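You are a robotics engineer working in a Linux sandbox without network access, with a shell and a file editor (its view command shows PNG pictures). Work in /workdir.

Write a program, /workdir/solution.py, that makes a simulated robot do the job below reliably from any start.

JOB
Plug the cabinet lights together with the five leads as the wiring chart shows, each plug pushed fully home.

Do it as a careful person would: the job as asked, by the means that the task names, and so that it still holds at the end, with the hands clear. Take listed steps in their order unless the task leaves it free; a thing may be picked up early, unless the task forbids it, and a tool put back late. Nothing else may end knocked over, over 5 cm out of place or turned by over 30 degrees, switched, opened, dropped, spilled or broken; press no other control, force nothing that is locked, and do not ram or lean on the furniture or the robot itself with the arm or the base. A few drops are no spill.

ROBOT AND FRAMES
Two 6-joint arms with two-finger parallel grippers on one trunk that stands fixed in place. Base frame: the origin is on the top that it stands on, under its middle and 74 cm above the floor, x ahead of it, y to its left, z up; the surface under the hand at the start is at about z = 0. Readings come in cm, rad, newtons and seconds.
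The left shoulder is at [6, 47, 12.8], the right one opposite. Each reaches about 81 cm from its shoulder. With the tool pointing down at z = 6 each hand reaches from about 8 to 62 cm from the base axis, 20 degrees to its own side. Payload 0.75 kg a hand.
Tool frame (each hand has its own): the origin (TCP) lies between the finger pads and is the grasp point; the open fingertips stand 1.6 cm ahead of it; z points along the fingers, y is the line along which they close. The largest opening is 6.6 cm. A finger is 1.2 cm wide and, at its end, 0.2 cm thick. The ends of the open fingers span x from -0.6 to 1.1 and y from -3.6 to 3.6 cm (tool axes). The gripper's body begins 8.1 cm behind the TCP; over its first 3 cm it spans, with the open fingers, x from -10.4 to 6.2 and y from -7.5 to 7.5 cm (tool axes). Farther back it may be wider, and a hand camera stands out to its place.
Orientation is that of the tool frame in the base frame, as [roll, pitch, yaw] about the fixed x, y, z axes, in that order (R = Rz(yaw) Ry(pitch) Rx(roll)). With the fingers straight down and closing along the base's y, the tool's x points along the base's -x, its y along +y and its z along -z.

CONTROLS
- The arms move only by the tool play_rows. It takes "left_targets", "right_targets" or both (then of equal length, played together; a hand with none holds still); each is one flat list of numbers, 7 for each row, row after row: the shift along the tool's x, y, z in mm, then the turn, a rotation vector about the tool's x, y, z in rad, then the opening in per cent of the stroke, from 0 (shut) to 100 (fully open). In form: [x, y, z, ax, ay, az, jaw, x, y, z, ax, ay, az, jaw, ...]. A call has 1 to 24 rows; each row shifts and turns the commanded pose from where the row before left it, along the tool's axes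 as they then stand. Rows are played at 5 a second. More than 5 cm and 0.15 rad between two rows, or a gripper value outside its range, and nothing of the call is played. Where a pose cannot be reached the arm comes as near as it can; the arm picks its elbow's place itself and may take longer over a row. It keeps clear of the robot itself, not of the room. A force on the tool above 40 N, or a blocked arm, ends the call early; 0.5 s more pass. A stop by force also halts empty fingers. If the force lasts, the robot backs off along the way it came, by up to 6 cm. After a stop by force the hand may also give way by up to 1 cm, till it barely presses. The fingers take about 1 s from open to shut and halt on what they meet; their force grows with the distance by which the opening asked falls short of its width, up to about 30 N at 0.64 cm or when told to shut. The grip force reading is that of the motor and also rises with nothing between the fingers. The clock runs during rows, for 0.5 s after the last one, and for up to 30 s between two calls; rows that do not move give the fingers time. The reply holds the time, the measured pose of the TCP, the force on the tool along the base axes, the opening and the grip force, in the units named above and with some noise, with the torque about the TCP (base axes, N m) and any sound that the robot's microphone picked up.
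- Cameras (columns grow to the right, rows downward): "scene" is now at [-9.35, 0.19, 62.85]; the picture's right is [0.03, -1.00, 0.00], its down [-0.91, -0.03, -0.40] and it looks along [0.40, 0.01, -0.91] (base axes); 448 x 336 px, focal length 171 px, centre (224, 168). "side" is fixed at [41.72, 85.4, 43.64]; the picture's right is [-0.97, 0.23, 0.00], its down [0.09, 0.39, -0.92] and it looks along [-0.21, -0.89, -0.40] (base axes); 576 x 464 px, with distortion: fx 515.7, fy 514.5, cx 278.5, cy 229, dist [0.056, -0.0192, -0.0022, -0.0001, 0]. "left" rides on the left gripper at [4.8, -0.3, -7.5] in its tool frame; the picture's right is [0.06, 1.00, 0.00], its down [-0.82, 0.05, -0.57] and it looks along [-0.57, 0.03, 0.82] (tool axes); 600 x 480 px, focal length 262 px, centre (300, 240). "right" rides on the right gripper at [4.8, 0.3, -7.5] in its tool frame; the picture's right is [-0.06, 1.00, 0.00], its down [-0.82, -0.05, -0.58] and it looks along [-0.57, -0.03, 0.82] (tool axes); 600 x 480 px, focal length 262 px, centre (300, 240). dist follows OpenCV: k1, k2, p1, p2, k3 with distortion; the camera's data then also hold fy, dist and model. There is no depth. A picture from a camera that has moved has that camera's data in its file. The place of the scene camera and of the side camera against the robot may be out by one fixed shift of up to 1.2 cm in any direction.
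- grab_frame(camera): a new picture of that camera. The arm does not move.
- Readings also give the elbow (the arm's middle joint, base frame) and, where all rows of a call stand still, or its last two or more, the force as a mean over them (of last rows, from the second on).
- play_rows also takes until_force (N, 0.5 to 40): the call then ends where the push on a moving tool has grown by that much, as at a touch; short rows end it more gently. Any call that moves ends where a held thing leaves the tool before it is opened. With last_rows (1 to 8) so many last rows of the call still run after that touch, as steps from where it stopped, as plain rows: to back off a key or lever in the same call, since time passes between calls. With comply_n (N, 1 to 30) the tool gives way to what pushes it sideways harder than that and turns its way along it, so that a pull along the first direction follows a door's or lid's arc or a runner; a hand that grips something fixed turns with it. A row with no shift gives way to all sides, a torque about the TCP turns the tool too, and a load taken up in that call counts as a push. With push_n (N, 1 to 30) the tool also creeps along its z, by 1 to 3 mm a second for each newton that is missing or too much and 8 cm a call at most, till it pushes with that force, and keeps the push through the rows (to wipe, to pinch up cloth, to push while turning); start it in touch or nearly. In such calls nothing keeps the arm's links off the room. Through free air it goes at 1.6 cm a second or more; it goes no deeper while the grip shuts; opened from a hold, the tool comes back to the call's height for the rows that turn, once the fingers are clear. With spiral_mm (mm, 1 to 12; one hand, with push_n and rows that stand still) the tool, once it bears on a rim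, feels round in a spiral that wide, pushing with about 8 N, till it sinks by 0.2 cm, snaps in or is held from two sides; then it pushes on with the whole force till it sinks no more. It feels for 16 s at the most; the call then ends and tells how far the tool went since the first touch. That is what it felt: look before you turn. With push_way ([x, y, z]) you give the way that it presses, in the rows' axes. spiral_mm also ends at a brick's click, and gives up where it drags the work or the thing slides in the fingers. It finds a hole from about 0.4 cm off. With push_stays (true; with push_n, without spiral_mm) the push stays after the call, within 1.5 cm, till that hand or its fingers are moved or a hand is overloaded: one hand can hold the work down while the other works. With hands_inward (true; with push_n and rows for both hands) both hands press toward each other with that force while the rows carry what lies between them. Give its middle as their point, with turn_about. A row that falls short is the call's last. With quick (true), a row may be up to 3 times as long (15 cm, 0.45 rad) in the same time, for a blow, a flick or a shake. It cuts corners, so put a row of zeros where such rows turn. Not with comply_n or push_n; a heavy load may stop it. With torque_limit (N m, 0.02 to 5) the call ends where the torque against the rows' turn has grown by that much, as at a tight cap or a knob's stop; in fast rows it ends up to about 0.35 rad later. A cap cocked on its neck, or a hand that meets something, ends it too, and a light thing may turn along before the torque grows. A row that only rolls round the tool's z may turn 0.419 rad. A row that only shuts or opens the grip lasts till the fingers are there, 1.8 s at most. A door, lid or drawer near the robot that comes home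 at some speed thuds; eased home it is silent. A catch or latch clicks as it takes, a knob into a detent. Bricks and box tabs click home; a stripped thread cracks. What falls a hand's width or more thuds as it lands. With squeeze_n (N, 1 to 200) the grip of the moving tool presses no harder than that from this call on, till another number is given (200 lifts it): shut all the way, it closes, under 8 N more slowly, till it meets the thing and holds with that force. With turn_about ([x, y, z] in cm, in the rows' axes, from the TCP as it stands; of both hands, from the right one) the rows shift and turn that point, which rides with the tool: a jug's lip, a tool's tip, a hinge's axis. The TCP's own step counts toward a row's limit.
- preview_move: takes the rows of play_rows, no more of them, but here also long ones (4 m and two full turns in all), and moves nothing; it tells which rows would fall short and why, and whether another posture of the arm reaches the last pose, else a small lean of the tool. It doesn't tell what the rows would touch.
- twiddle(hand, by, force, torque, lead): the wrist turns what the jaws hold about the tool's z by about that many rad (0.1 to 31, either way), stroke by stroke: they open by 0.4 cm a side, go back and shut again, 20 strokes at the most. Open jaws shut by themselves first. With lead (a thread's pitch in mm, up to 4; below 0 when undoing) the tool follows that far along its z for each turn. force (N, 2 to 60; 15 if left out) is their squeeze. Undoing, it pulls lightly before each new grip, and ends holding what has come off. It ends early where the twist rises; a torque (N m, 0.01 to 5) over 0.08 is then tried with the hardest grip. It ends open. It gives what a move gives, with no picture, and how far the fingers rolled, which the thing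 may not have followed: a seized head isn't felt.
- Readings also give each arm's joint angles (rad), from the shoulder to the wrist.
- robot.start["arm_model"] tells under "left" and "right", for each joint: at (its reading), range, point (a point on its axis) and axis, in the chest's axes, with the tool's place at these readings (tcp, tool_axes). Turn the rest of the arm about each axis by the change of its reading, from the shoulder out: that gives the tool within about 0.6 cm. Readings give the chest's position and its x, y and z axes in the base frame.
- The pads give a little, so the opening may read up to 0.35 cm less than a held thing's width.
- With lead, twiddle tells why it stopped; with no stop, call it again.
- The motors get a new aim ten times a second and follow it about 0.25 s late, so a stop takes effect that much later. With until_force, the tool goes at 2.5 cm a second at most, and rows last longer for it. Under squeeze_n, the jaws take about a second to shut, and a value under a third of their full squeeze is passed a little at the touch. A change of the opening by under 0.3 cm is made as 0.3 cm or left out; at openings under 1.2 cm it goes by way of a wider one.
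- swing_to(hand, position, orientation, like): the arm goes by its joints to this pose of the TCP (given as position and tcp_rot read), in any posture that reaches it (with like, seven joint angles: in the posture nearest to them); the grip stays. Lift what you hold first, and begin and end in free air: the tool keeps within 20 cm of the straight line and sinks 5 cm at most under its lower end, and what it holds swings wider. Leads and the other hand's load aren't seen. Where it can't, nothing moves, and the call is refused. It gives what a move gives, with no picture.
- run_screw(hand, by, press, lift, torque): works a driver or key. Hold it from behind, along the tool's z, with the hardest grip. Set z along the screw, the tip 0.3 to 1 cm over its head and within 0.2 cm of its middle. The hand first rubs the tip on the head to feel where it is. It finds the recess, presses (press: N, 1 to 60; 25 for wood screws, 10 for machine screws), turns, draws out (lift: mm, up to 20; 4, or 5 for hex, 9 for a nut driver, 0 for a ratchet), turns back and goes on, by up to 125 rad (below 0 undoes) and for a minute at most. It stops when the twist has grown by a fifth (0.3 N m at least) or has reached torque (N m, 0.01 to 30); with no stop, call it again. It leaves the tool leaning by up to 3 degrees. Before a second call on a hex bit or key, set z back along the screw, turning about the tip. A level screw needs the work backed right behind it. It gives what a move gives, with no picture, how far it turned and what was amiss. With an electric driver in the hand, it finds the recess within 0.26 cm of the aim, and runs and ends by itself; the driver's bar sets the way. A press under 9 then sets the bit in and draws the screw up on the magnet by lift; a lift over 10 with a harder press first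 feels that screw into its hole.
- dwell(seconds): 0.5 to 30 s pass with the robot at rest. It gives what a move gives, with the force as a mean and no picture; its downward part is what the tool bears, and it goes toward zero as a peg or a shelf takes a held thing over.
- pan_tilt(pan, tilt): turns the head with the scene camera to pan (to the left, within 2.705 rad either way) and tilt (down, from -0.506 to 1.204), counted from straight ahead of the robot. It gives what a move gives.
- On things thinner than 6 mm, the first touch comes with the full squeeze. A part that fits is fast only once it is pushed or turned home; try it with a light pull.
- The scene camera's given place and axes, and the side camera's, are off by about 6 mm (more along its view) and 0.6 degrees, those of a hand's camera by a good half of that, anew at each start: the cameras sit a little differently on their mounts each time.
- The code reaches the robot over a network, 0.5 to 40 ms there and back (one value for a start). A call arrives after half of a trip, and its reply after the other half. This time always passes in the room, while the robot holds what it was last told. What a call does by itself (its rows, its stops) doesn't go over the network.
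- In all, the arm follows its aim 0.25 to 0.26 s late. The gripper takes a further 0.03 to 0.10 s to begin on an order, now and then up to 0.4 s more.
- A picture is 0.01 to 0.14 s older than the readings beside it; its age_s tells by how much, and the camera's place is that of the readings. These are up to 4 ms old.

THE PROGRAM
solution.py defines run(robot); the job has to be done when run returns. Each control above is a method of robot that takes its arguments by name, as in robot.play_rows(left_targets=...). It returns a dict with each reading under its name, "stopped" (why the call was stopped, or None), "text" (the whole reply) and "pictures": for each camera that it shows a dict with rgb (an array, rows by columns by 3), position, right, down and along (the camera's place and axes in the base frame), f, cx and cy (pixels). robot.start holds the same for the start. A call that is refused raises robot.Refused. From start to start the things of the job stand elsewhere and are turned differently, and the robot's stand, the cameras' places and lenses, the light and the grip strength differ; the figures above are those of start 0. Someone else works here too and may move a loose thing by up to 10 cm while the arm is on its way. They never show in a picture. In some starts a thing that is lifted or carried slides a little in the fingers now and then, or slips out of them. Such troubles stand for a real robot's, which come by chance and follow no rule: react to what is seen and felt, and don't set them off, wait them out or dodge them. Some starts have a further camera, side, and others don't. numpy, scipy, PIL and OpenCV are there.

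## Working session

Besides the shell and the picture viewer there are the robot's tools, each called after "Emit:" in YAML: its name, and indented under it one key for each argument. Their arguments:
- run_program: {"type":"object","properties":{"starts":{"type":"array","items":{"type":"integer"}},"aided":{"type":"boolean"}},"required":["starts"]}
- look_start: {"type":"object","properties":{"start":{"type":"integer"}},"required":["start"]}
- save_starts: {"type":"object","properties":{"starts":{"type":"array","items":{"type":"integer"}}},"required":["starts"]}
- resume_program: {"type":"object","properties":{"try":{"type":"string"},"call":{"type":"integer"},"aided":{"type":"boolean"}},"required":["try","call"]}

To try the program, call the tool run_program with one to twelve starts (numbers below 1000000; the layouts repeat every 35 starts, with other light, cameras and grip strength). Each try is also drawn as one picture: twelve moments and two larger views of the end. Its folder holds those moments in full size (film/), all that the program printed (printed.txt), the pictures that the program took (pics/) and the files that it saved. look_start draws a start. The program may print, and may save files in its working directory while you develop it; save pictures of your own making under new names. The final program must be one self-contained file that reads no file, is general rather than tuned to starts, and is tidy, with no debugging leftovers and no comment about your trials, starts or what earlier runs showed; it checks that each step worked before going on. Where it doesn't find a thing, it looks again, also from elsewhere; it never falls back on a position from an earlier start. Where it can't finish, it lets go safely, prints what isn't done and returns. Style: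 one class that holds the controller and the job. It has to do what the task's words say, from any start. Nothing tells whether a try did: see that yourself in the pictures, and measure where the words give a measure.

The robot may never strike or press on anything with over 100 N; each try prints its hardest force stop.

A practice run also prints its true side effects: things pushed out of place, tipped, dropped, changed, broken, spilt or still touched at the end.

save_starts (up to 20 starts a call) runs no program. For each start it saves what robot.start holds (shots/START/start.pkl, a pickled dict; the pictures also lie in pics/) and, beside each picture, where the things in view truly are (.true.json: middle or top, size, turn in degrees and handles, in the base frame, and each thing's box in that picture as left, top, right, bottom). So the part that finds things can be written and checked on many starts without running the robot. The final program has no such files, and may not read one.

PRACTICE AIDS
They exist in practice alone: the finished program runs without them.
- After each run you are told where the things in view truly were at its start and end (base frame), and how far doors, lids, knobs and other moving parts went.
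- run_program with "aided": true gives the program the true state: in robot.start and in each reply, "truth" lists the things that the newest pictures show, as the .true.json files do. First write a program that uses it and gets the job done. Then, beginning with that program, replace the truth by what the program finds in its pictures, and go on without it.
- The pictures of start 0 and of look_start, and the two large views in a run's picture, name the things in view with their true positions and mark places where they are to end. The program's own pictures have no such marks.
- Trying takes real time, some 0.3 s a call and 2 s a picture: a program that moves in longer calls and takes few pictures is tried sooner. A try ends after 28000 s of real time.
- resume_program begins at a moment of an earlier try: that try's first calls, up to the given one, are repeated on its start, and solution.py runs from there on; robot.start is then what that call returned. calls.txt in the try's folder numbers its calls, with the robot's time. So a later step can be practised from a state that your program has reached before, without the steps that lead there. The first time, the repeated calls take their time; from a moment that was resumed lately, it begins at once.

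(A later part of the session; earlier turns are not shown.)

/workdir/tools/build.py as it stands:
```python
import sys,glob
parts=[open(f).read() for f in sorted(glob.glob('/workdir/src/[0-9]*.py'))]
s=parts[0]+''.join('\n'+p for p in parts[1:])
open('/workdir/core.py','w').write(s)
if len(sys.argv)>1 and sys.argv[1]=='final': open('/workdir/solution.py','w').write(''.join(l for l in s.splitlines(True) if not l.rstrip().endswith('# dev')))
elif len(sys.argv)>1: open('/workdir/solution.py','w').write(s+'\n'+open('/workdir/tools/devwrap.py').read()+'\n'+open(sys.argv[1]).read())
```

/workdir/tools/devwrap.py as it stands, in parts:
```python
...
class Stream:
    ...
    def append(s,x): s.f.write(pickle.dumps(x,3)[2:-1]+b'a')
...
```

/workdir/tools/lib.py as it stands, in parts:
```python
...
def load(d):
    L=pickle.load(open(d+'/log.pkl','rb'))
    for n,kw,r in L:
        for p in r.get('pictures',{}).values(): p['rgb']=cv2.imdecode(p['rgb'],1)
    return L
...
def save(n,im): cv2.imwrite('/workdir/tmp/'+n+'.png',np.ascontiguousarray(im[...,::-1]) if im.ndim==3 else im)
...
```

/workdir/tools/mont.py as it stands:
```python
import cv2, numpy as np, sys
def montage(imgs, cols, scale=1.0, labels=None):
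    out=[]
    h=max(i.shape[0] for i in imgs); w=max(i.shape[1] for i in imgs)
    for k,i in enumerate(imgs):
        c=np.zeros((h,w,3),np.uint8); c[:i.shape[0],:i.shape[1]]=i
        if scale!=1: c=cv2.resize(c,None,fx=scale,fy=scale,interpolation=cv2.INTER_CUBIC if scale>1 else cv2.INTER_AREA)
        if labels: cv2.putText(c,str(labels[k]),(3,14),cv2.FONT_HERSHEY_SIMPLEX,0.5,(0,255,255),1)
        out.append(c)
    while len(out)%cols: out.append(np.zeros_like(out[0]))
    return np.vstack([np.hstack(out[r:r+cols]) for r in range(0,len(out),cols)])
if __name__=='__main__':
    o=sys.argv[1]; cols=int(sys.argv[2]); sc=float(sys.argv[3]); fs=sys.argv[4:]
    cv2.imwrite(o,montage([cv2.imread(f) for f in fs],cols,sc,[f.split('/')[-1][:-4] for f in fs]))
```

```bash
cd /workdir && cat src/70_plan.py src/80_job.py; ls runs | tail -30
```

```text
    # ------------------------------------------------------------------ ways to take hold of a lead

    def setback(self, at):
        return sum(7 * (np.linalg.norm(place - at, axis=-1) < 1.5) for place in self.setbacks)

    def beside(self, points, at, yaw, length, width):
        """Those of the points that lie in a box round a place, as seen from above."""
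        along, across = np.abs(self.way([yaw, yaw + np.pi / 2]) @ (points[:, :2] - at).T)
        return points[(along < length) & (across < width)]

    def crowding(self, lead, own, at, height, yaw, half):
        """What other things add to the cost of a grip on a part of that half width, and whether any lies beside it."""
        cords = np.concatenate([own, *(other.course for other in self.leads if other is not lead)])
        plugs = [end.at + step * self.way(end.yaw) for other in self.leads for end in other.ends
                 for step in np.linspace(BOOT, PIN, 8) if end.score and np.any(end.at != at)]
        sides = np.linspace(half + 0.4, 1.4, 4)
        spots = np.array(list(product(np.linspace(-0.6, 0.4, 6), np.r_[-sides, sides])))
        places = at + spots[:, :1] * self.way(yaw) + spots[:, 1:] * self.way(yaw + np.pi / 2)
        near = self.beside(cords, at, yaw, 1.1, 1.6)
        hemmed = len(near) > 0 or np.sort(self.sample(self.floor, places))[-3:].mean() > 0.6
        covered = np.any(near[:, 2] > height + 0.35)
        touching = len(self.beside(np.reshape(plugs, (-1, 2)), at, yaw, 1.2, 1.9)) > 0
        return 3 * hemmed + 10 * covered + 12 * touching + self.setback(at), hemmed

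    def best_lean(self, hand, plug, turn, leans):
        best = (np.inf, None)
        for cost, (roll, pitch, yaw) in leans:
            if cost < best[0]:
                lean = (roll, pitch, yaw + turn)
                cost += self.effort(hand, self.grip_pose([*plug.at, plug.height, 0, 0, plug.yaw], lean))
                best = min(best, (cost, lean), key=lambda choice: choice[0])
        return best

    def holds(self, lead, plug, partner, course):
        """The ways to take a lead at or near a plug whose cord takes this course; exact ones do for plugging in."""
        basic = dict(lead=lead, plug=plug, partner=partner, at=plug.at, along=0, turn=0, lean=(0, 0, 0), exact=False)
        if plug.socket:
            for hand in HANDS:
                cost = UNPLUG_COST * (plug.socket not in self.unsure) + self.plugging[hand, plug.socket][0]
                yield Item(**{**basic, "exact": True}, hand=hand, cost=cost + self.setback(plug.at))
            return
        if plug.score:
            cost, hemmed = self.crowding(lead, course[8:], plug.at, plug.height, plug.yaw, HALF)
            cost += 2 * max(plug.height - HALF, 0) + 10 * max(0.75 - plug.score, 0)
            for hand, (turn, leans) in product(HANDS, ((0, LEANS), (0, STEEP_LEANS), (np.pi, LEANS + STEEP_LEANS))):
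                more, lean = self.best_lean(hand, plug, turn, leans)
                yield Item(**{**basic, "turn": turn, "lean": lean, "exact": leans is LEANS}, hand=hand,
                           cost=cost + more, lowest=0.5 if hemmed else 0.17)
        for k in range(3, len(course) - 12, 3):
            step, at, height = course[k - 2] - course[k + 2], course[k, :2], course[k, 2]
            yaw, along = np.arctan2(step[1], step[0]), STEP * k - BOOT
            rest = np.delete(course, np.s_[max(k - 6, 0):k + 7], 0)
            cost, hemmed = self.crowding(lead, rest, at, height, yaw, 0.15)
            faint = self.probe(lead.space, course[k - 2:k + 3]).min() < 0.5
            cost += 3 + 0.25 * along + 8 * hemmed + 3 * abs(step[2]) + 10 * faint
            for hand, turn in product(HANDS, (0, np.pi)):
                grip = self.tool_pose(*at, FINGERTIP + max(height - 0.6, -0.03), 0, 0, yaw + turn)
                yield Item(**{**basic, "at": at, "along": along, "turn": turn}, hand=hand, grip=grip,
                           cost=cost + self.effort(hand, grip))

    # ------------------------------------------------------------------ choosing the next move

    def best_roll(self, hand, name, pitch=0.0):
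        """The cost of plugging into this socket with this hand, and the roll about the pin that it takes."""
        mouth = self.socket(name)
        across = abs(mouth[1, 3] - self.arms[hand].points[0][1])
        basic = 0.05 * across + 0.8 * max(across - 48, 0) + 3 * self.failures[hand, name]
        held = self.usual_hold(pitch)
        return min((basic + 20 * abs(roll) + self.effort(hand, self.at_socket(mouth, held, roll, 0.5)), roll)
                   for roll in (0, -0.2 * HANDS[hand]))

    def awkward(self, hand, at, yaw):
        """A rough cost of having the hand down at about such places and headings."""
        out = at - self.arms[hand].points[0][:2]
        reach, turn = np.linalg.norm(out, axis=-1), np.abs(self.wrap(yaw - np.arctan2(out[..., 1], out[..., 0])))
        to_rail = (self.rail[:2, 3] - at) @ self.rail[:2, 0]
        to_post = np.linalg.norm(at + 2 * self.way(yaw) - POSTS[3][0], axis=-1)
        excesses = (reach - 52, 24 - reach, 8 - to_rail, 17 - to_post, 8 * (turn - 2.4))
        return 1.5 * sum(np.maximum(excess, 0) for excess in excesses)

    def clutter(self, lead):
        """What it costs a plug of this lead to come to rest at each cell, among the other leads."""
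        others = np.uint8(self.floor > 0.6)
        for other in sorted(self.leads, key=lambda other: other is not lead):
            line = np.r_[[other.ends[0].at], other.course[:, :2], [other.ends[1].at]]
            value, thickness = (0, 17) if other is lead else (1, 4)
            cv2.polylines(others, [np.int32((line - GRID[0, 0]) / CELL)[:, ::-1].copy()], False, value, thickness)
        plugs = [end.at for other in self.leads if other is not lead for end in other.ends if not end.socket]
        near_plugs = sum(np.exp(-np.sum((GRID - at) ** 2, axis=2) / 24) for at in plugs)
        return 35 * cv2.GaussianBlur(np.float32(others), (0, 0), 20) + 7 * near_plugs

    def in_loops(self, places):
        """How far these places lie where each lead of the chart will hang, from 0 to 1."""
        x, y = np.moveaxis((places - self.rail[:2, 3]) @ self.rail[:2, :2], -1, 0)
        within = [np.minimum(SOCKETS[first] - y, y - SOCKETS[second]) for _, first, second in CHART]
        return np.stack([np.clip(1 + side / 4, 0, 1) * np.clip((19 + x) / 4, 0, 1) for side in within], -1)

    def laying(self, hand, lead, along, at, yaw):
        """For a hoisted lead that is brought down to these places and headings, the cost of each landing place."""
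        ahead, length = self.way(yaw)[..., None, :], CORDS[lead.colour] - along - 3
        away, over = LANDINGS - at[..., None, :] + 7 * ahead, LANDINGS + HANG * ahead
        far = np.maximum(np.linalg.norm(away, axis=-1), 1)
        # A long cord takes up slack in a bow, but a short one is stiff enough to push its plug on.
        slack = 0.4 * np.abs(far - min(length, 27)) + np.maximum(min(length, 19) - far, 0)
        return (slack + 2 * (1 + np.sum(away * ahead, axis=-1) / far) + self.sample(lead.clutter, LANDINGS)
                + np.linalg.norm(self.within_reach(hand, over) - over, axis=-1)
                + np.maximum(9 - (self.rail[:2, 3] - LANDINGS) @ self.rail[:2, 0], 0))

    def targets(self, lead, plug, partner):
        """Where a plug may go: for each socket and hand, the cost of the rest and where the other end should land."""
        taken = self.plugged - {plug.socket}
        for job, (colour, *names) in enumerate(CHART):
            for (name, other), hand in product((names, names[::-1]), HANDS):
                if colour != lead.colour or (other != partner.socket if partner.socket else taken & set(names)):
                    continue
                cost, landing = self.plugging[hand, name][0] + UNPLUG_COST * (name in taken), None
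                if not partner.socket:
                    away = (LANDINGS - self.apply(self.seated(name), [-0.55 * CORDS[colour], 0, 0])[:2]) * [2, 1]
                    second = np.min([self.awkward(next_hand, LANDINGS, np.arctan2(away[:, 1], away[:, 0]))
                                     + self.plugging[next_hand, other][0] for next_hand in HANDS], axis=0)
                    costs = self.laying(hand, lead, 0, self.seated(name)[:2, 3], self.heading(self.rail))
                    costs += np.minimum(second, SHIFT_COST + 8) + self.setback(LANDINGS)
                    cost, landing = cost + costs.min(), LANDINGS[costs.argmin()]
                if np.isfinite(cost):
                    yield Item(job=job, socket=name, hand=hand, cost=cost, landing=landing, free=name not in taken)

    def insertions(self, hold, targets):
        """The moves that take a plug by this hold straight to a socket."""
        for target in targets:
            idle = hold.partner.socket and hold.plug.socket == target.socket and target.socket not in self.unsure
            if hold.exact and target.hand == hold.hand and target.free and not idle:
                plain = self.plugging[hold.hand, target.socket]
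                cost, roll = self.best_roll(hold.hand, target.socket, hold.lean[1]) if hold.lean[1] else plain
                cost += hold.cost + target.cost - plain[0]
                if hold.partner.socket:
                    cost += 3 * max(8 - hold.lead.margin, 0)
                yield Item(**{**vars(hold), **vars(target), "cost": cost}, roll=roll)

    def shifts(self, hold, targets):
        """For each line of the chart that the lead may serve, the best move that lays it elsewhere by this hold."""
        lead, partner, hand = hold.lead, hold.partner, hold.hand
        at, yaws = RESTS[:, :2], RESTS[:, 2]
        plugs = at + min(hold.along, 9) * self.way(yaws)
        costs = self.awkward(hand, at, yaws + hold.turn) + self.sample(lead.clutter, plugs) + self.setback(plugs)
        costs += 10 * (np.linalg.norm(plugs - hold.plug.at, axis=1) < 4) + 0.03 * np.linalg.norm(at - hold.at, axis=1)
        if partner.socket:
            away = at - partner.at + 7 * self.way(partner.yaw)
            far, length = np.maximum(np.linalg.norm(away, axis=1), 1), CORDS[lead.colour] - hold.along - 5
            costs += 4 * (1 - np.sum(away * self.way(yaws), axis=1) / far)
            costs += 0.25 * np.abs(far - 0.75 * length) + 100 * (far > length)
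        else:
            layings = self.laying(hand, lead, hold.along, at, yaws)
            costs += 0.5 * layings.min(1)
        for job in {target.job for target in targets}:
            totals = costs + np.min([self.awkward(target.hand, plugs, yaws) + target.cost
                                     for target in targets if target.job == job], axis=0)
            for k in np.argsort(totals)[:40]:
                goal = self.tool_pose(*at[k], 2.2, 0, 0, yaws[k] + hold.turn)
                if np.isfinite(self.effort(hand, goal)):
                    cost = SHIFT_COST + hold.cost + totals[k] + 3 * self.shifted[lead.colour]
                    yield Item(**{**vars(hold), "cost": cost}, job=job, socket=None, goal=goal,
                               landing=None if partner.socket else LANDINGS[layings[k].argmin()])
                    break

    def moves(self, lead):
        lead.clutter, found = self.clutter(lead), []
        for (plug, partner), course in ((lead.ends, lead.course), (lead.ends[::-1], lead.course[::-1])):
            holds = sorted(self.holds(lead, plug, partner, course), key=lambda hold: hold.cost)
            targets = list(self.targets(lead, plug, partner))
            for rank, hold in enumerate(hold for hold in holds if np.isfinite(hold.cost)):
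                found += [*self.insertions(hold, targets), *(self.shifts(hold, targets) if rank < 3 else [])]
        for move in found:
            move.cost += 0.2 * max(lead.doubt, 0) + UNPLUG_COST * (move.partner.socket in self.unsure)
            move.covers = COVER_COST * (self.in_loops(move.at) + 0.25 * self.in_loops(lead.course[:, :2]).max(0))
        return [move for move in found if np.isfinite(move.cost)]

    def best_order(self, moves, left, done, known):
        """The cheapest way to do the leads that are left, after these lines of the chart: its cost and first move."""
        if (left, done) not in known:
            choices = [(move.cost + move.covers[list(done)].sum()
                        + 0.9 * self.best_order(moves, left - {k}, done | {move.job}, known)[0], move)
                       for k in left for move in moves[k] if move.job not in done]
            known[left, done] = min(choices, key=lambda choice: choice[0], default=(HOPELESS * len(left), None))
        return known[left, done]

    def next_move(self):
        """The best move for a lead that is begun, else the first one of the best order; None if there is none."""
        self.plugging = {(hand, name): self.best_roll(hand, name) for hand in HANDS for name in SOCKETS}
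        leads = [lead for lead in self.leads
                 if not self.finished(lead.ends) or self.unsure & {end.socket for end in lead.ends}]
        begun = min((move for lead in leads if lead.ends[0].socket for move in self.moves(lead)),
                    key=lambda move: move.cost, default=None)
        if begun and begun.cost < HOPELESS:
            return begun
        moves = [self.moves(lead) for lead in leads if not lead.ends[0].socket]
        return self.best_order(moves, frozenset(range(len(moves))), frozenset(), {})[1] or begun
    # ------------------------------------------------------------------ the job

    def scan(self, hand, stances):
        """Views from these stances, which are given for the left hand, with angles in degrees."""
        self.park(self.other(hand))
        self.rise(hand, 12)
        self.anchor(hand)
        self.arms[hand].jaw, side, views = STROKE, HANDS[hand], []
        for x, y, z, roll, pitch, yaw in stances:
            pose = self.tool_pose(x, side * y, z, *np.radians([side * roll, pitch, side * yaw]))
            if self.travel(hand, pose, step=4.0):
                views.append(self.look(hand))
        return views

    def survey(self, first, count, again):
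        """Views of the whole table, starting with that hand: each time a little aside, and more when looking again."""
        stances = np.add(SURVEY, [0, (2, -2, 0)[count % 3], 0, 0, 0, 0])
        if again:
            stances = np.r_[stances, np.add(SURVEY[::-1], [1, 3, 2 * again, 0, 0, 25 * (-1) ** again])]
        return self.scan(first, stances) + self.scan(self.other(first), stances)

    def get_bearings(self):
        """Learns the arms' errors and finds the rail. Gives views of the table, or None."""
        for hand in HANDS:
            self.anchor(hand)
        table, close = [], []
        for attempt in range(2):
            for hand in HANDS:
                table += self.scan(hand, np.add(SURVEY, [0, 3 * attempt, 2 * attempt, 0, 0, 0]))
                close += self.scan(hand, np.add(CLOSE_SCAN, [0, 4 * attempt, attempt, 0, 0, 0]))
            if self.calibrate(table + close) < 0.4 and self.find_rail(table + close):
                return table
        return None

    def take_stock(self, views):
        """Finds which plugs are still in their sockets, and how the unfinished leads lie."""
        self.known = [lead.ends for lead in self.leads if lead.margin > SURE]
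        self.leads = []
        spaces = self.carve(views)
        plugs = {colour: self.plug_candidates(space) for space, colour in zip(spaces, COLOURS)}
        for colour, *names in CHART:
            for name in names:
                home = self.seated_end(name)
                if self.is_empty(views, name, colour):
                    self.plugged.discard(name)
                    self.unsure.discard(name)
                elif name not in self.plugged and any(plug.height > 2.3 and np.linalg.norm(plug.at - home.at) < 1.5
                                                      and np.cos(plug.yaw - home.yaw) > 0.9 for plug in plugs[colour]):
                    self.plugged.add(name)
                    self.unsure.add(name)
        for space, colour in zip(spaces, COLOURS):
            self.leads += self.find_leads(space, colour, plugs[colour])
        self.floor = np.float32(spaces[:, :3].max((0, 1))) / 255

    def remember(self, move):
        """Notes where a move has left the ends of its lead, so that they are known again as one lead's."""
        ends = [move.plug, move.partner]
        if move.socket:
            ends[0] = self.seated_end(move.socket)
        else:
            ends[0] = Item(at=move.goal[:2, 3], spread=3 + move.along, socket=None)
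        if move.landing is not None:
            ends[1] = Item(at=move.landing, spread=8, socket=None)
        move.lead.ends, move.lead.margin = ends, np.inf

    def put_aside(self, move):
        """Lays a plug that didn't go in down in the open."""
        keys = ("lead", "plug", "partner", "hand", "at", "along", "turn", "cost")
        hold = Item(**{key: getattr(move, key) for key in keys})
        shifts = list(self.shifts(hold, list(self.targets(move.lead, move.plug, move.partner))))
        if shifts and self.holding(move.hand):
            self.lay_down(min(shifts, key=lambda shift: shift.cost))
        else:
            self.put_down(move.hand)

    def connect(self, move, held):
        """Takes the held plug to its socket. Tells whether it is in."""
        hand, mouth = move.hand, self.socket(move.socket)
        self.look(hand)  # dev
        self.robot.note("held", held=held)  # dev
        if np.isfinite(self.effort(hand, self.at_socket(mouth, held, move.roll, 0.5))):
            if not self.carry(move, self.at_socket(mouth, held, move.roll, -2.6)):
                return False
            if self.plug_in(hand, move.socket, held, move.roll):
                self.press_flush(hand, mouth, held, move.roll)
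                self.let_go(hand)
                self.plugged.add(move.socket)
                return True
            self.failures[hand, move.socket] += 1
            self.glide(hand, self.frame(-1.5 * mouth[:3, 0]) @ self.tool(hand), step=0.8)
        self.put_aside(move)
        return False

    def make(self, move):
        """Makes a move. Tells whether it went as planned."""
        try:
            held = self.take(move)
            if held is None:
                return False
            self.shifted[move.lead.colour] += not move.socket
            if not (self.connect(move, held) if move.socket else self.lay_down(move)):
                return False
        except self.robot.Refused:
            self.anchor(move.hand)
            self.put_down(move.hand)
            return False
        self.remember(move)
        if move.socket and not move.plug.socket:
            self.shifted.clear()
        return True

    def missing(self):
        """The lines of the chart for which no lead was seen to join the two sockets."""
        joined = [{end.socket for end in lead.ends} for lead in self.leads]
        return [(colour, *names) for colour, *names in CHART if set(names) not in joined]

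    def wire(self, views):
        """Makes move after move, each chosen by a fresh look, till the chart is met or nothing is left to try."""
        self.take_stock(views)
        idle, hand = 0, "left"
        for count in range(MOVES):
            move = self.next_move()
            self.robot.plan(self, move)  # dev
            idle = 0 if move else idle + 1
            if idle > LOOKS or not (self.missing() or self.unsure):
                return
            if move:
                hand = move.hand
                if not self.make(move):
                    self.setbacks.append(move.at)
            self.take_stock(self.survey(hand, count, idle))

    def run(self):
        try:
            views = self.get_bearings()
            if views is None:
                print("The rail's sockets could not be found.")
            else:
                self.wire(views)
        except Exception as trouble:
            print(f"The work was broken off: {trouble!r}")
            print(traceback.format_exc()[-1200:])  # dev
        for hand in HANDS:
            with suppress(self.robot.Refused):
                if self.holding(hand):
                    self.put_down(hand)
                self.park(hand)
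        for colour, first, second in self.missing():
            print(f"Not done: the {colour} lead from {first} to {second}.")
        for name in self.unsure:
            print(f"Not certain: the plug in {name} wasn't heard to snap home.")


def run(robot):
    CabinetWiring(robot).run()
022_start16
022_start17
022_start19
022_start20
022_start21
022_start22
022_start23
022_start24
022_start25
022_start26
023_start35
023_start37
023_start62
023_start63
023_start64
023_start65
023_start66
023_start67
023_start68
023_start69
024_start106
024_start108
024_start109
024_start110
024_start111
024_start112
024_start113
024_start114
024_start115
024_start116
```

```bash
cd /workdir && ls runs/024_start106 runs/024_start106/film | head -60; cat runs/024_start106/printed.txt | head -30; cat tools/calls.py; ./py tools/calls.py runs/024_start106 345 400 | cut -c1-220
```

```text
runs/024_start106:
calls.txt
film
film.png
pics
printed.txt
solution.py

runs/024_start106/film:
00_0s.png
01_37s.png
02_118s.png
03_166s.png
04_231s.png
05_363s.png
06_507s.png
07_771s.png
08_900s.png
09_1052s.png
10_1297s.png
11_1480s.png
from lib import *
from core import *
# usage: calls.py RUN first last : one line a call
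d=sys.argv[1]; a,b=int(sys.argv[2]),int(sys.argv[3])
L=pickle.load(open(d+'/log.pkl','rb')); s=CabinetWiring(Fake(L)); c=0
s.arms=[kw for n,kw,r in L if n=='note' and kw['tag']=='end'][0]['arms']
np.set_printoptions(formatter={'float':lambda x:'%.2f'%x})
for n,kw,r in L[1:]:
    if n=='note':
        if a<=c<=b and kw['tag']=='ret': print('   ret',kw['name'],kw['out'] if np.ndim(kw['out'])<2 else s.stance(DOWN@kw['out']))
        continue
    c+=1
    if 'left_position' in r: s.state=r
    if not a<=c<=b: continue
    if n=='grab_frame': print(c,'look',kw['camera']); continue
    h=kw.get('hand') or ('left' if 'left_targets' in kw else 'right'); st=s.stance(s.tool(h)@DOWN)
    extra=[l for l in r['text'].split('\n') if not l.startswith(('left','right','time','chest','head'))]
    print(c,h[0],'n%d'%(len(kw.get(h+'_targets',[]))//7),st[:3],np.int32(np.degrees(st[3:])),'w%.2f'%r[h+'_width'],'F',np.int32(r[h+'_contact_force']),'q2 %.2f'%r[h+'_joint angles'][3],' '.join(extra)[:330])Traceback (most recent call last):
  File "/workdir/tools/calls.py", line 5, in <module>
    L=pickle.load(open(d+'/log.pkl','rb')); s=CabinetWiring(Fake(L)); c=0
                  ~~~~^^^^^^^^^^^^^^^^^^^
FileNotFoundError: [Errno 2] No such file or directory: 'runs/024_start106/log.pkl'
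```

```bash
cd /workdir && sed -n 455,500p runs/024_start106/calls.txt | cut -c1-260; ls runs/024_start106/pics | wc -l; cat tools/pics.py
```

```text
455 502.9 s play_rows
456 503.6 s play_rows
457 504.3 s play_rows
458 505.0 s play_rows
459 505.7 s play_rows
460 506.8 s play_rows
461 507.7 s play_rows
462 508.9 s play_rows
463 509.8 s play_rows
464 510.9 s play_rows
465 511.8 s play_rows
466 512.9 s play_rows
467 514.0 s play_rows
468 514.7 s play_rows
469 515.8 s play_rows
470 516.8 s play_rows
471 517.9 s play_rows
472 519.0 s play_rows
473 520.5 s play_rows
474 521.6 s play_rows
475 522.7 s play_rows
476 523.5 s swing_to
477 524.8 s play_rows
478 524.8 s grab_frame
479 526.1 s play_rows
480 526.1 s grab_frame
481 527.5 s play_rows
482 527.5 s grab_frame
483 529.4 s play_rows
484 529.4 s grab_frame
485 530.5 s play_rows
486 530.5 s grab_frame
487 531.9 s play_rows
488 531.9 s grab_frame
489 533.2 s play_rows
490 533.9 s swing_to
491 536.2 s play_rows
492 536.2 s grab_frame
493 537.6 s play_rows
494 537.6 s grab_frame
495 539.0 s play_rows
496 539.0 s grab_frame
497 540.9 s play_rows
498 540.9 s grab_frame
499 542.3 s play_rows
500 542.3 s grab_frame
482
# usage: pics.py RUN_DIR [first last] : lists the low pictures of a run without a log, and draws those at the rail
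from lib import *
import json,os,re
d=sys.argv[1]; a,b=(int(sys.argv[2]),int(sys.argv[3])) if len(sys.argv)>2 else (62,9999)
F=sorted((int(os.path.basename(f).split('_')[0]),f) for f in glob.glob(d+'/pics/*.json') if re.search('left|right',os.path.basename(f)) and 'true' not in f)
out=[];ims=[];last=None
for c,f in F:
    j=json.load(open(f)); p=np.array(j['position']); al=np.array(j['along'])
    if a<=c<=b and p[2]<19.5:
        kind='A' if p[2]<14 else 'g'
        if kind=='A' or last!='g': out.append('%s%s%d(%.0f,%.0f)'%('\n' if kind=='g' else '',kind,c,*(p+al*(p[2]-(3.45 if kind=='A' else .6))/-al[2])[:2]))
        if kind=='A':
            im=cv2.imread(f[:-4]+'png')[130:400,180:420]; im=np.uint8(255*(im/255)**.7).copy(); cv2.putText(im,str(c),(2,12),0,.45,(0,255,255)); ims.append(im[...,::-1])
        last=kind
    else: last=None
print(' '.join(out))
ims+=[0*ims[0]]*(-len(ims)%8); save('a',np.vstack([np.hstack(ims[k:k+8]) for k in range(0,len(ims),8)]))
```

```bash
cd /workdir && cat tools/resume.py | head -60; cat tmp/tr.py; sed -n 430,456p runs/024_start106/calls.txt | cut -c1-200; ls runs/024_start106/pics | grep -v json | awk -F_ '$1>=330 && $1<=600' | tr '\n' ' '
```

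```text
# usage: resume.py RUN CALL MAIN.py : builds a dev solution.py that goes on from that call with the job's state as it was
from lib import *
from core import *
import base64,subprocess,zlib
d,call,main=sys.argv[1],int(sys.argv[2]),sys.argv[3]
L=pickle.load(open('runs/'+d+'/log.pkl','rb')); s=CabinetWiring(Fake(L)); c=0; X={}
for n,kw,r in L[1:]:
    if n=='note':
        if kw['tag']=='plan':
            s.arms=pickle.loads(kw['arms']); X.update(rail=kw['rail'],plugged=kw['plugged'],leads=kw['leads'],setbacks=kw['setbacks'],move=kw['move']); X.update(kw.get('more',{}))
            cmd={h:s.chain(h,s.arms[h].command)[0] for h in HANDS}
        if kw['tag']=='aim': X.update(held=kw['held'],mouth=kw['mouth'])
        if kw['tag']=='held': X.update(held=kw['held'])
        continue
    if c==call: break
    c+=1
    if 'left_position' in r: s.state=r
    if 'rail' not in X: continue
    for h in HANDS:
        if n=='play_rows' and h+'_targets' in kw:
            for row in np.reshape(kw[h+'_targets'],(-1,7)): cmd[h]=cmd[h]@s.frame(row[:3]/10,row[3:6]); s.arms[h].jaw=row[6]*STROKE/100
            if r['stopped']: cmd[h]=s.read_pose(h)
        if n=='swing_to' and kw['hand']==h: cmd[h]=s.posed([*kw['position'],*kw['orientation']])
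for h in HANDS: s.arms[h].command=s.solve(h,cmd[h],s.joints(h),truly=False)
X.update(arms=s.arms,state={k:v for k,v in s.state.items() if k!='pictures'})
start=dict(L[0][2]); start['pictures']={c:{k:v for k,v in p.items() if k!='rgb'} for c,p in start['pictures'].items()}
blob=base64.b64encode(zlib.compress(pickle.dumps((start,X)))).decode()
open('tmp/resumed.py','w').write('''import base64,zlib
def restore(r):
    start,X=pickle.loads(zlib.decompress(base64.b64decode(%r)))
    r.start=start; r.note('restart',start=start); s=CabinetWiring(r); s.__dict__.update(X); return s
'''%blob+open(main).read())
subprocess.run(['python3','tools/build.py','tmp/resumed.py']); print('built',len(blob))
from lib import *
d,a,b=sys.argv[1],int(sys.argv[2]),int(sys.argv[3]); at=np.array(eval(sys.argv[4]))
L=pickle.load(open(d+'/log.pkl','rb')); c=0
for n,kw,r in L[1:]:
    if n=='note': continue
    c+=1
    P=[t for t in r.get('truth',[]) if 'plug' in t['name']]
    if a<=c<=b and P:
        t=min(P,key=lambda t:np.linalg.norm(np.array(t['centre'])-at)); print(c,t['centre'],t.get('tilt'),'snap' in r['text'],end=' | ')
430 481.6 s play_rows
431 482.3 s play_rows
432 483.1 s play_rows
433 483.8 s play_rows
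434 484.5 s play_rows
435 485.2 s play_rows
436 485.9 s play_rows
437 486.6 s play_rows
438 487.3 s play_rows
439 488.1 s play_rows
440 488.8 s play_rows
441 489.5 s play_rows
442 490.2 s play_rows
443 491.3 s play_rows
444 492.4 s play_rows
445 493.1 s play_rows
446 493.8 s play_rows
447 494.6 s play_rows
448 495.7 s play_rows
449 496.6 s play_rows
450 497.7 s play_rows
451 498.6 s play_rows
452 499.7 s play_rows
453 500.6 s play_rows
454 501.8 s play_rows
455 502.9 s play_rows
456 503.6 s play_rows
330_right.png 332_right.png 349_right.png 416_right.png 418_right.png 420_right.png 422_right.png 424_right.png 426_right.png 430_left.png 432_left.png 434_left.png 436_left.png 438_left.png 440_left.png 464_right.png 518_right.png 520_right.png 522_right.png 524_right.png 526_right.png 528_right.png 533_left.png 535_left.png 537_left.png 539_left.png 541_left.png 543_left.png 548_right.png 550_right.png 552_right.png 586_right.png 
```

```bash
cd /workdir && grep -n grab_frame runs/024_start106/calls.txt | awk '{print $1}' | cut -d: -f2 | awk '$1>280 && $1<560' | tr '\n' ' '; cat > tmp/probe.py <<'E'
def run(robot):
    seen = {}
    for cam in ("scene", "right", "left"):
        r = robot.grab_frame(camera=cam)
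        for t in r.get("truth", []):
            if "plug" in t["name"]:
                seen[t["name"]] = t
    for n, t in sorted(seen.items()):
        print(n, t.get("centre"), t.get("tilt"))
E
cp tmp/probe.py solution.py
```

```text
281 283 285 287 289 291 295 297 299 315 379 381 383 385 387 389 393 395 397 399 401 403 426 478 480 482 484 486 488 492 494 496 498 500 502 506 508 510 543 
```

Emit:
resume_program:
  try: "024_start106"
  call: 475
  aided: true

```text
start 106: the program ran to its end; ended at 523 s after 3 calls; force stops 0; side effects: none; picture: runs/025_start106/film.png
truly, at the start (base frame, cm): red lead middle [14.2, 17.0, 0.3]; red plug middle [15.3, 30.1, 0.6], turned -84.0 degrees; red plug middle [13.0, 4.0, 0.6], turned -92.0 degrees; yellow lead middle [21.9, -22.2, 0.5]; yellow plug middle [17.6, -9.8, 0.9], turned -26.0 degrees; yellow plug middle [25.9, -34.6, 0.6], turned -130.0 degrees; white lead middle [18.2, -10.1, 0.2]; white plug middle [22.2, 9.6, 0.6], turned -95.0 degrees; white plug middle [14.1, -29.7, 0.6], turned -102.0 degrees; white lead middle [25.7, 23.2, 0.2]; white plug middle [23.5, 43.1, 0.6], turned -81.0 degrees; white plug middle [27.9, 3.2, 0.6], turned -88.0 degrees; white lead middle [29.7, 0.9, 0.2]; white plug middle [30.0, 20.9, 0.6], turned -88.0 degrees; white plug middle [29.4, -19.2, 0.6], turned -93.0 degrees; wiring chart middle [59.6, 4.5, 13.3], turned -84.0 degrees
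truly, at the end (base frame, cm): red lead middle [14.2, 17.0, 0.3]; red plug middle [15.3, 30.1, 0.6], turned -84.0 degrees; red plug middle [13.0, 4.0, 0.6], turned -92.0 degrees; yellow lead middle [19.0, -22.1, 0.3]; yellow plug middle [14.8, -9.8, 0.7], turned -78.0 degrees; yellow plug middle [25.3, -33.5, 0.6], turned -65.0 degrees; white lead middle [17.2, -9.8, 0.2]; white plug middle [22.2, 9.6, 0.6], turned -82.0 degrees; white plug middle [14.1, -29.6, 0.6], turned -112.0 degrees; white lead middle [25.7, 23.2, 0.2]; white plug middle [23.5, 43.1, 0.6], turned -81.0 degrees; white plug middle [27.9, 3.2, 0.6], turned -88.0 degrees; white lead middle [24.1, -9.2, 1.5]; white plug middle [33.6, -18.5, 3.5], turned -178.0 degrees; white plug middle [33.7, 0.5, 3.4], turned -61.0 degrees; wiring chart middle [59.6, 4.5, 13.3], turned -84.0 degrees
red plug [13.0, 4.0, 0.6] 90
white plug [33.7, 0.5, 3.4] 90
yellow plug [25.3, -33.5, 0.6] 90
```

```bash
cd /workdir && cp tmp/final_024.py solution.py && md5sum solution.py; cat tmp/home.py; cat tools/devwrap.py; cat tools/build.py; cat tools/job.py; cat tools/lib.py
```

```text
0268e6031c6a5bcabbb28db87394216a  solution.py
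from lib import *
from core import *
for d in sys.argv[1:]:
    L=pickle.load(open('runs/'+d+'/log.pkl','rb')); c=0; H=[]; snaps=[]
    for n,kw,r in L[1:]:
        if n=='note':
            if kw['tag']=='ret' and kw['name']=='plug_in' and kw['out']: snaps.append((c,kw['args'][1],how)); how=''
            if kw['tag']=='press': how='%.0fN'%kw['force']
            if kw['tag']=='ret' and kw['name']=='wiggle': how+='w'
            if kw['tag']=='end': rail=kw['rail']
            continue
        c+=1
        P=[t['centre'] for t in r.get('truth',[]) if 'plug' in t['name']]
        if len(P)==10: H.append((c,np.array(P)))
    print(d)
    E=H[-1][1]
    for c,name,how in snaps:
        i=np.abs(E[:,1]-(rail[1,3]+SOCKETS[name])).argmin(); xs=[(k,P[i,0]) for k,P in H if k>=c-3]
        ch=[xs[0]]+[b for a,b in zip(xs,xs[1:]) if a[1]!=b[1]]
        print('  ',name,how,' '.join('%d:%.2f'%(k-c,x) for k,x in ch[:9]))
import pickle, traceback, time
np.set_printoptions(precision=2, suppress=True, linewidth=200)
class Stream:
    def __init__(s): s.f=open('log.pkl','wb'); s.f.write(b'\x80\x03]')
    def append(s,x): s.f.write(pickle.dumps(x,3)[2:-1]+b'a')
class Logged:
    """dev only: records every call and reply"""
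    def __init__(s, robot):
        s._r=robot; s.start=robot.start; s.Refused=robot.Refused; s.log=Stream(); s.n=0; s.keep('start',{},robot.start)
    def keep(s,name,kw,rep):
        r=dict(rep); r['pictures']={c:dict(p,rgb=cv2.imencode('.png',p['rgb'])[1]) for c,p in rep.get('pictures',{}).items()}
        s.log.append((name,kw,r))
    def note(s,tag,**kw): s.log.append(('note',dict(kw,tag=tag,call=s.n),{}))
    def plan(s,j,move):
        lean=lambda l: Item(**{k:v for k,v in vars(l).items() if k not in('clutter','space')})
        sp=np.array([next((np.float32(l.space.max(0))/255 for l in j.leads if l.colour==c),0*j.floor) for c in COLOURS])
        s.note('plan',tints=cv2.imencode('.png',np.uint8(255*np.clip((np.moveaxis(sp,0,-1)-.4)/.6,0,1)))[1],leads=[lean(l) for l in j.leads],move=move and Item(**{**vars(move),'lead':lean(move.lead)}),plugged=set(j.plugged),arms=pickle.dumps(j.arms),rail=j.rail,setbacks=list(j.setbacks),more=dict(misses=j.misses.copy(),failures=j.failures.copy(),shifted=j.shifted.copy(),unsure=set(j.unsure)))
    def __getattr__(s,name):
        f=getattr(s._r,name)
        def call(**kw):
            s.n+=1; rep=f(**kw); s.keep(name,kw,rep); return rep
        return call
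    def save(s): s.log.f.write(b'.'); s.log.f.close()
def run(robot):
    r=Logged(robot)
    try: main(r)
    except Exception: print(traceback.format_exc()[-1500:])
    r.save(); import resource; print('cpu %.0f rss %.0f'%(time.process_time(),resource.getrusage(resource.RUSAGE_SELF).ru_maxrss/1e3))
import sys,glob
parts=[open(f).read() for f in sorted(glob.glob('/workdir/src/[0-9]*.py'))]
s=parts[0]+''.join('\n'+p for p in parts[1:])
open('/workdir/core.py','w').write(s)
if len(sys.argv)>1 and sys.argv[1]=='final': open('/workdir/solution.py','w').write(''.join(l for l in s.splitlines(True) if not l.rstrip().endswith('# dev')))
elif len(sys.argv)>1: open('/workdir/solution.py','w').write(s+'\n'+open('/workdir/tools/devwrap.py').read()+'\n'+open(sys.argv[1]).read())
def main(r):
    s=CabinetWiring(r); r.job=s
    def trace(name):
        f=getattr(s,name)
        def g(*a,**k):
            n=r.n; out=f(*a,**k); r.note('ret',name=name,out=out,first=n,args=[x for x in a if isinstance(x,(str,float,int,tuple,np.ndarray))]); return out
        setattr(s,name,g)
    for n in ('calibrate','find_rail','inspect','clasp','take_plug','take','carry','press','plug_in','connect','wiggle','push_home','lay_down','pull_out','put_aside'): trace(n)
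    try: s.run()
    finally:
        r.note('end',arms=s.arms,rail=s.rail,plugged=s.plugged)
        print('plugged',len(s.plugged),'calls',r.n)
import sys,pickle,glob,time,numpy as np,cv2
sys.path.insert(0,'/workdir'); sys.path.insert(0,'/workdir/tools')
from mont import montage
np.set_printoptions(precision=2, suppress=True, linewidth=200)
def load(d):
    L=pickle.load(open(d+'/log.pkl','rb'))
    for n,kw,r in L:
        for p in r.get('pictures',{}).values(): p['rgb']=cv2.imdecode(p['rgb'],1)
    return L
class Fake:
    Refused=RuntimeError
    def __init__(s,L): s.start=L[0][2]
def plugs(rep): return [t for t in rep.get('truth',[]) if 'plug' in t['name']]
def save(n,im): cv2.imwrite('/workdir/tmp/'+n+'.png',np.ascontiguousarray(im[...,::-1]) if im.ndim==3 else im)
def views_of(s,L):
    V=[]
    for n,kw,r in L:
        if 'left_position' in r: s.state=r
        if n=='grab_frame':
            for h,p in r['pictures'].items():
                if h in('left','right'):
                    v=s.new_view(h,p); v.truth=r.get('truth',[]); V.append(v)
    return V
def cal(st):
    from core import CabinetWiring
    L=load('/workdir/runs/011_start%d'%st); s=CabinetWiring(Fake(L))
    s.arms,V=pickle.load(open('/workdir/tmp/cal%d.pkl'%st,'rb'))
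    return s,V,L
def paint(t,seen=None):
    im=np.uint8(np.clip(t@np.array([[255,255,255],[255,220,0],[255,30,30]]),0,255))
    if seen is not None: im[~seen]=(0,0,70)
    return np.ascontiguousarray(im)
def draw_plug(s,v,pose,size=50,sc=4,gamma=0.7,img=None):
    c=s.project(v,pose[:3,3]).round().astype(int); im=np.pad(v.rgb if img is None else img,((200,200),(200,200),(0,0)))
    c=np.clip(c,-100,[700,580]); im=im[c[1]+200-size:c[1]+200+size,c[0]+200-size:c[0]+200+size]
    im=cv2.resize(np.uint8(255*(im/255)**gamma),None,fx=sc,fy=sc,interpolation=cv2.INTER_CUBIC)
    P,N=s.outline(v,pose); P=np.r_[P,[[2.2,0,0],[1.2,0,.6],[-1.2,0,.6]]]
    for u in s.project(v,s.apply(pose,P)): cv2.circle(im,tuple(np.int32((u-c+size+.5)*sc)),1,(0,255,0),-1)
    return im
```

```bash
cd /workdir && cat src/40_rail.py; cat tools/rep.py
```

```text
    # ------------------------------------------------------------------ the rail and its sockets

    def patch(self, view, image, origin, across, down, half, step):
        """The image on a square piece of a plane, and the coordinates of its pixels in that plane."""
        flat = np.stack(np.meshgrid(*[np.arange(-half, half + step / 2, step)] * 2), -1)
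        pixels = np.float32(self.project(view, origin + flat[..., :1] * across + flat[..., 1:] * down))
        return cv2.remap(image, pixels, None, cv2.INTER_LINEAR), flat

    def socket(self, name):
        """A socket's mouth; its x axis points into the hole."""
        return self.rail @ self.frame([0, SOCKETS[name], 0])

    def see_hole(self, view, mouth, reach=0.6, free=None):
        """The middle of the dark hole near a socket's mouth as this view shows it, or None."""
        step, axes = 0.04, (mouth[:3, 3], mouth[:3, 1], mouth[:3, 2], reach + 0.6)
        grey, flat = self.patch(view, view.rgb.mean(2, dtype=np.float32) + 5, *axes, step)
        shown = self.patch(view, np.float32(self.arms[view.hand].free if free is None else free), *axes, step)[0] > 0.99
        radius = np.linalg.norm(np.indices((29, 29)) - 14, axis=0) * step
        disc, ring = np.float32(radius < 0.27), np.float32((radius > 0.42) & (radius < 0.57))
        logs = np.log(np.maximum(grey, 5))
        contrast = cv2.filter2D(logs, -1, ring / ring.sum() - disc / disc.sum())
        contrast[(np.abs(flat).max(2) > reach) | (cv2.filter2D(np.float32(~shown), -1, disc + ring) > 0.5)] = 0
        best = np.unravel_index(contrast.argmax(), contrast.shape)
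        if contrast[best] < 0.3:
            return None
        distance = np.linalg.norm(flat - flat[best], axis=2)
        around = np.median(grey[(distance > 0.42) & (distance < 0.57)])
        dark = np.clip((0.85 * around - grey) / (0.3 * around), 0, 1) * (distance < 0.55)
        if not 0.2 < dark.sum() * step ** 2 < 0.65:
            return None
        return self.apply(mouth, [0, *np.tensordot(dark, flat) / dark.sum()])

    def find_rail(self, views):
        """Finds the row of ten holes: first by a vote of all views, then by a fit to each hole seen."""
        votes, counts = np.zeros(GRID.shape[:2], np.float32), np.full(GRID.shape[:2], 0.5, np.float32)
        for view in views:
            grey = self.flatten(view, view.rgb.mean(2, dtype=np.float32) + 5, SOCKET_HEIGHT)
            dark = 1 - (grey + 1) / (cv2.morphologyEx(grey, cv2.MORPH_CLOSE, np.ones((1, 11))) + 1)
            shown = self.flatten(view, np.float32(self.arms[view.hand].free), SOCKET_HEIGHT) > 0.99
            shown &= GRID[..., 0] - view.camera[0, 3] > 0.3 * view.camera[2, 3]
            shown = ndimage.minimum_filter(shown & (self.coarseness(view) < 0.2), (1, 11))
            votes += np.minimum(dark, 0.5) * shown
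            counts += shown
        votes = cv2.GaussianBlur(votes / counts, (0, 0), 1.5)
        along, best = np.array(list(SOCKETS.values())), 0
        for yaw in np.arange(-0.25, 0.25, 0.008):
            total = sum(np.roll(votes, np.rint([y * np.sin(yaw) / CELL, -y * np.cos(yaw) / CELL]).astype(int), (0, 1))
                        for y in along) * (GRID[..., 0] > 24)
            if total.max() > best:
                best, place = total.max(), np.r_[GRID.reshape(-1, 2)[total.argmax()], SOCKET_HEIGHT, yaw]
        for _ in range(2):
            self.rail = self.frame(place[:3], [0, 0, place[3]])
            seen = []
            for view in views:
                for name in SOCKETS:
                    ray = np.linalg.inv(self.socket(name))[:3] @ view.camera[:, 3]
                    if np.linalg.norm(ray) < min(28, -ray[0] / 0.35):
                        hole = self.see_hole(view, self.socket(name))
                        if hole is not None:
                            seen.append((view, name, self.project(view, hole)))
            if len({name for _, name, _ in seen}) < 8:
                return False

            def misfits(place):
                self.rail = self.frame(place[:3], [0, 0, place[3]])
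                return np.ravel([self.project(view, self.socket(name)[:3, 3]) - pixel for view, name, pixel in seen])

            place = least_squares(misfits, place, loss="soft_l1").x
        return np.median(np.abs(misfits(place))) < 1.5
from lib import *
import core,os
from core import *
def raw(d): return pickle.load(open(d+'/log.pkl','rb'))
def report(d,verbose=0):
    L=raw(d); line=''; pr=[]; print('==',d); out=[]; T=0
    for n,kw,r in L:
        T=r.get('time',T)
        if n=='note':
            t=kw['tag']
            if t=='plan':
                m=kw['move']
                if line: out.append(line)
                line='c%d [%s] '%(kw['call'],' '.join('%s%s%s%.0f%s'%(l.colour[0],"'"*sum(bool(e.socket) for e in l.ends),'' if l.ends[1].score else '?',l.doubt,'/%.0f'%l.margin if l.margin<8 else '') for l in kw['leads'] if not CabinetWiring.finished(l.ends)))
                if m: line+='%s %s (%.0f,%.0f,%.0f°) >%s '%(m.hand[0],m.lead.colour[0],*m.plug.at,np.degrees(m.plug.yaw),(m.socket[:3]+m.socket[-2:]+(' lean%s'%(m.lean,) if any(m.lean) else '')+(' roll' if m.roll else '')+(' high' if getattr(m,'lowest',0)>.3 else '')+(' FROM '+m.plug.socket if m.plug.socket else '')) if m.socket else 'SHIFT along %.0f turn %.0f to %s'%(m.along,m.turn,np.int32(m.goal[:2,3])))
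                if m: line+='%s$%.0f '%('UNPLUG ' if m.plug.socket else '',m.cost)+('' if m.landing is None else 'P%s '%np.int32(m.landing))
                else: line+='none plugged %d '%len(kw['plugged'])
            elif t=='press': pr.append(kw)
            elif t=='held': line+='w%.2f '%W[m.hand] if W[m.hand]>1.12 or W[m.hand]<1.05 else ''
            elif t=='aim' and verbose>1: line+='hole%s '%(None if kw['hole'] is None else kw['hole'][1:])
            elif t=='ret':
                nm,o=kw['name'],kw['out']
                if nm=='calibrate': line+='cal %.2f '%o
                elif nm=='inspect': line+='insp None ' if o is None else ('z%.2f p%.0f '%(o[2],np.degrees(o[4])) if o[2]>.75 or o[4] or verbose>1 else '')
                elif nm=='put_aside': line+='ASIDE '
                elif nm=='press':
                    line+='P(%.0fN %.2f%s) '%(pr[-1]['force'],pr[-1]['depth'],'' if o else ' MISS c%d'%kw['call'])+(' '.join('%.2f'%q['depth'] for q in pr)+' %s '%pr[0]['off'] if verbose>1 else ''); pr=[]
                elif nm in('wiggle','push_home','pull_out'): line+='%s:%d '%(nm,o)
                elif nm in('clasp','carry','find_rail','lay_down') and not o: line+=nm.upper()+'-FAIL(c%d) '%kw['call']
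        else:
            if 'left_width' in r: W={h:r[h+'_width'] for h in HANDS}
            if r.get('stopped'): line+='STOP[%s] '%r['stopped'][:24]
            elif 'now the measured' in r.get('text',''): line+='SHORT '
    out.append(line)
    clean=lambda l: 'P(' in l and not any(k in l for k in('MISS','FAIL','STOP','SHORT',' z',' w1.',' w0.','?','UNPLUG'))
    for l in out:
        if verbose or not clean(l): print(l)
    print('   moves',len(out)-2,'clean',sum(map(clean,out)),'time %.0f'%T)
if __name__=='__main__':
    for d in sys.argv[2:]: report(d,int(sys.argv[1]))
```

```bash
cd /workdir && cat > tmp/seat.py <<'E'
# crops of the last hand pictures that show a place
from lib import *
import json,os,re
d=sys.argv[1]; at=np.array(eval(sys.argv[2])); a,b=int(sys.argv[3]),int(sys.argv[4])
F=sorted((int(os.path.basename(f).split('_')[0]),f) for f in glob.glob(d+'/pics/*.json') if re.search('left|right',os.path.basename(f)) and 'true' not in f)
ims=[]
for c,f in F:
    if not a<=c<=b: continue
    j=json.load(open(f)); p=at-np.array(j['position']); z=p@j['along']
    u,v=j['cx']+j['f']*(p@j['right'])/z,j['cy']+j['f']*(p@j['down'])/z
    if z>0 and 45<u<555 and 45<v<435 and np.linalg.norm(p)<30:
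        im=cv2.imread(f[:-4]+'png')[int(v)-45:int(v)+45,int(u)-45:int(u)+45]
        im=cv2.resize(np.uint8(255*(im/255)**.7),None,fx=3,fy=3,interpolation=cv2.INTER_CUBIC); cv2.putText(im,str(c),(2,12),0,.45,(0,255,255)); ims.append(im[...,::-1])
ims=ims[-12:]; ims+=[0*ims[0]]*(-len(ims)%6); save('a',np.vstack([np.hstack(ims[k:k+6]) for k in range(0,len(ims),6)]))
E
./py tools/pics.py runs/024_start110 | tail -8; cat runs/024_start110/printed.txt; ls runs/024_start110/pics | sort -n | tail -3
```

```text
g744(31,-3) A762(28,-9) 
g879(36,-32) 
g938(20,-14) A962(28,-31) A1056(27,-23) 
g1185(24,-19) A1206(27,-8) 
g1262(18,29) A1290(28,13) A1357(24,37) 
g1359(19,41) A1376(28,19) 
g1433(14,-9) A1469(27,-24) 
g1545(24,2) A1563(28,-4)
1613_left.png
1615_left.json
1615_left.png
```

```bash
cd /workdir && ./py tmp/seat.py runs/024_start110 "[29.5,-23.5,3.45]" 1469 9999
```

```text
(no output)
```

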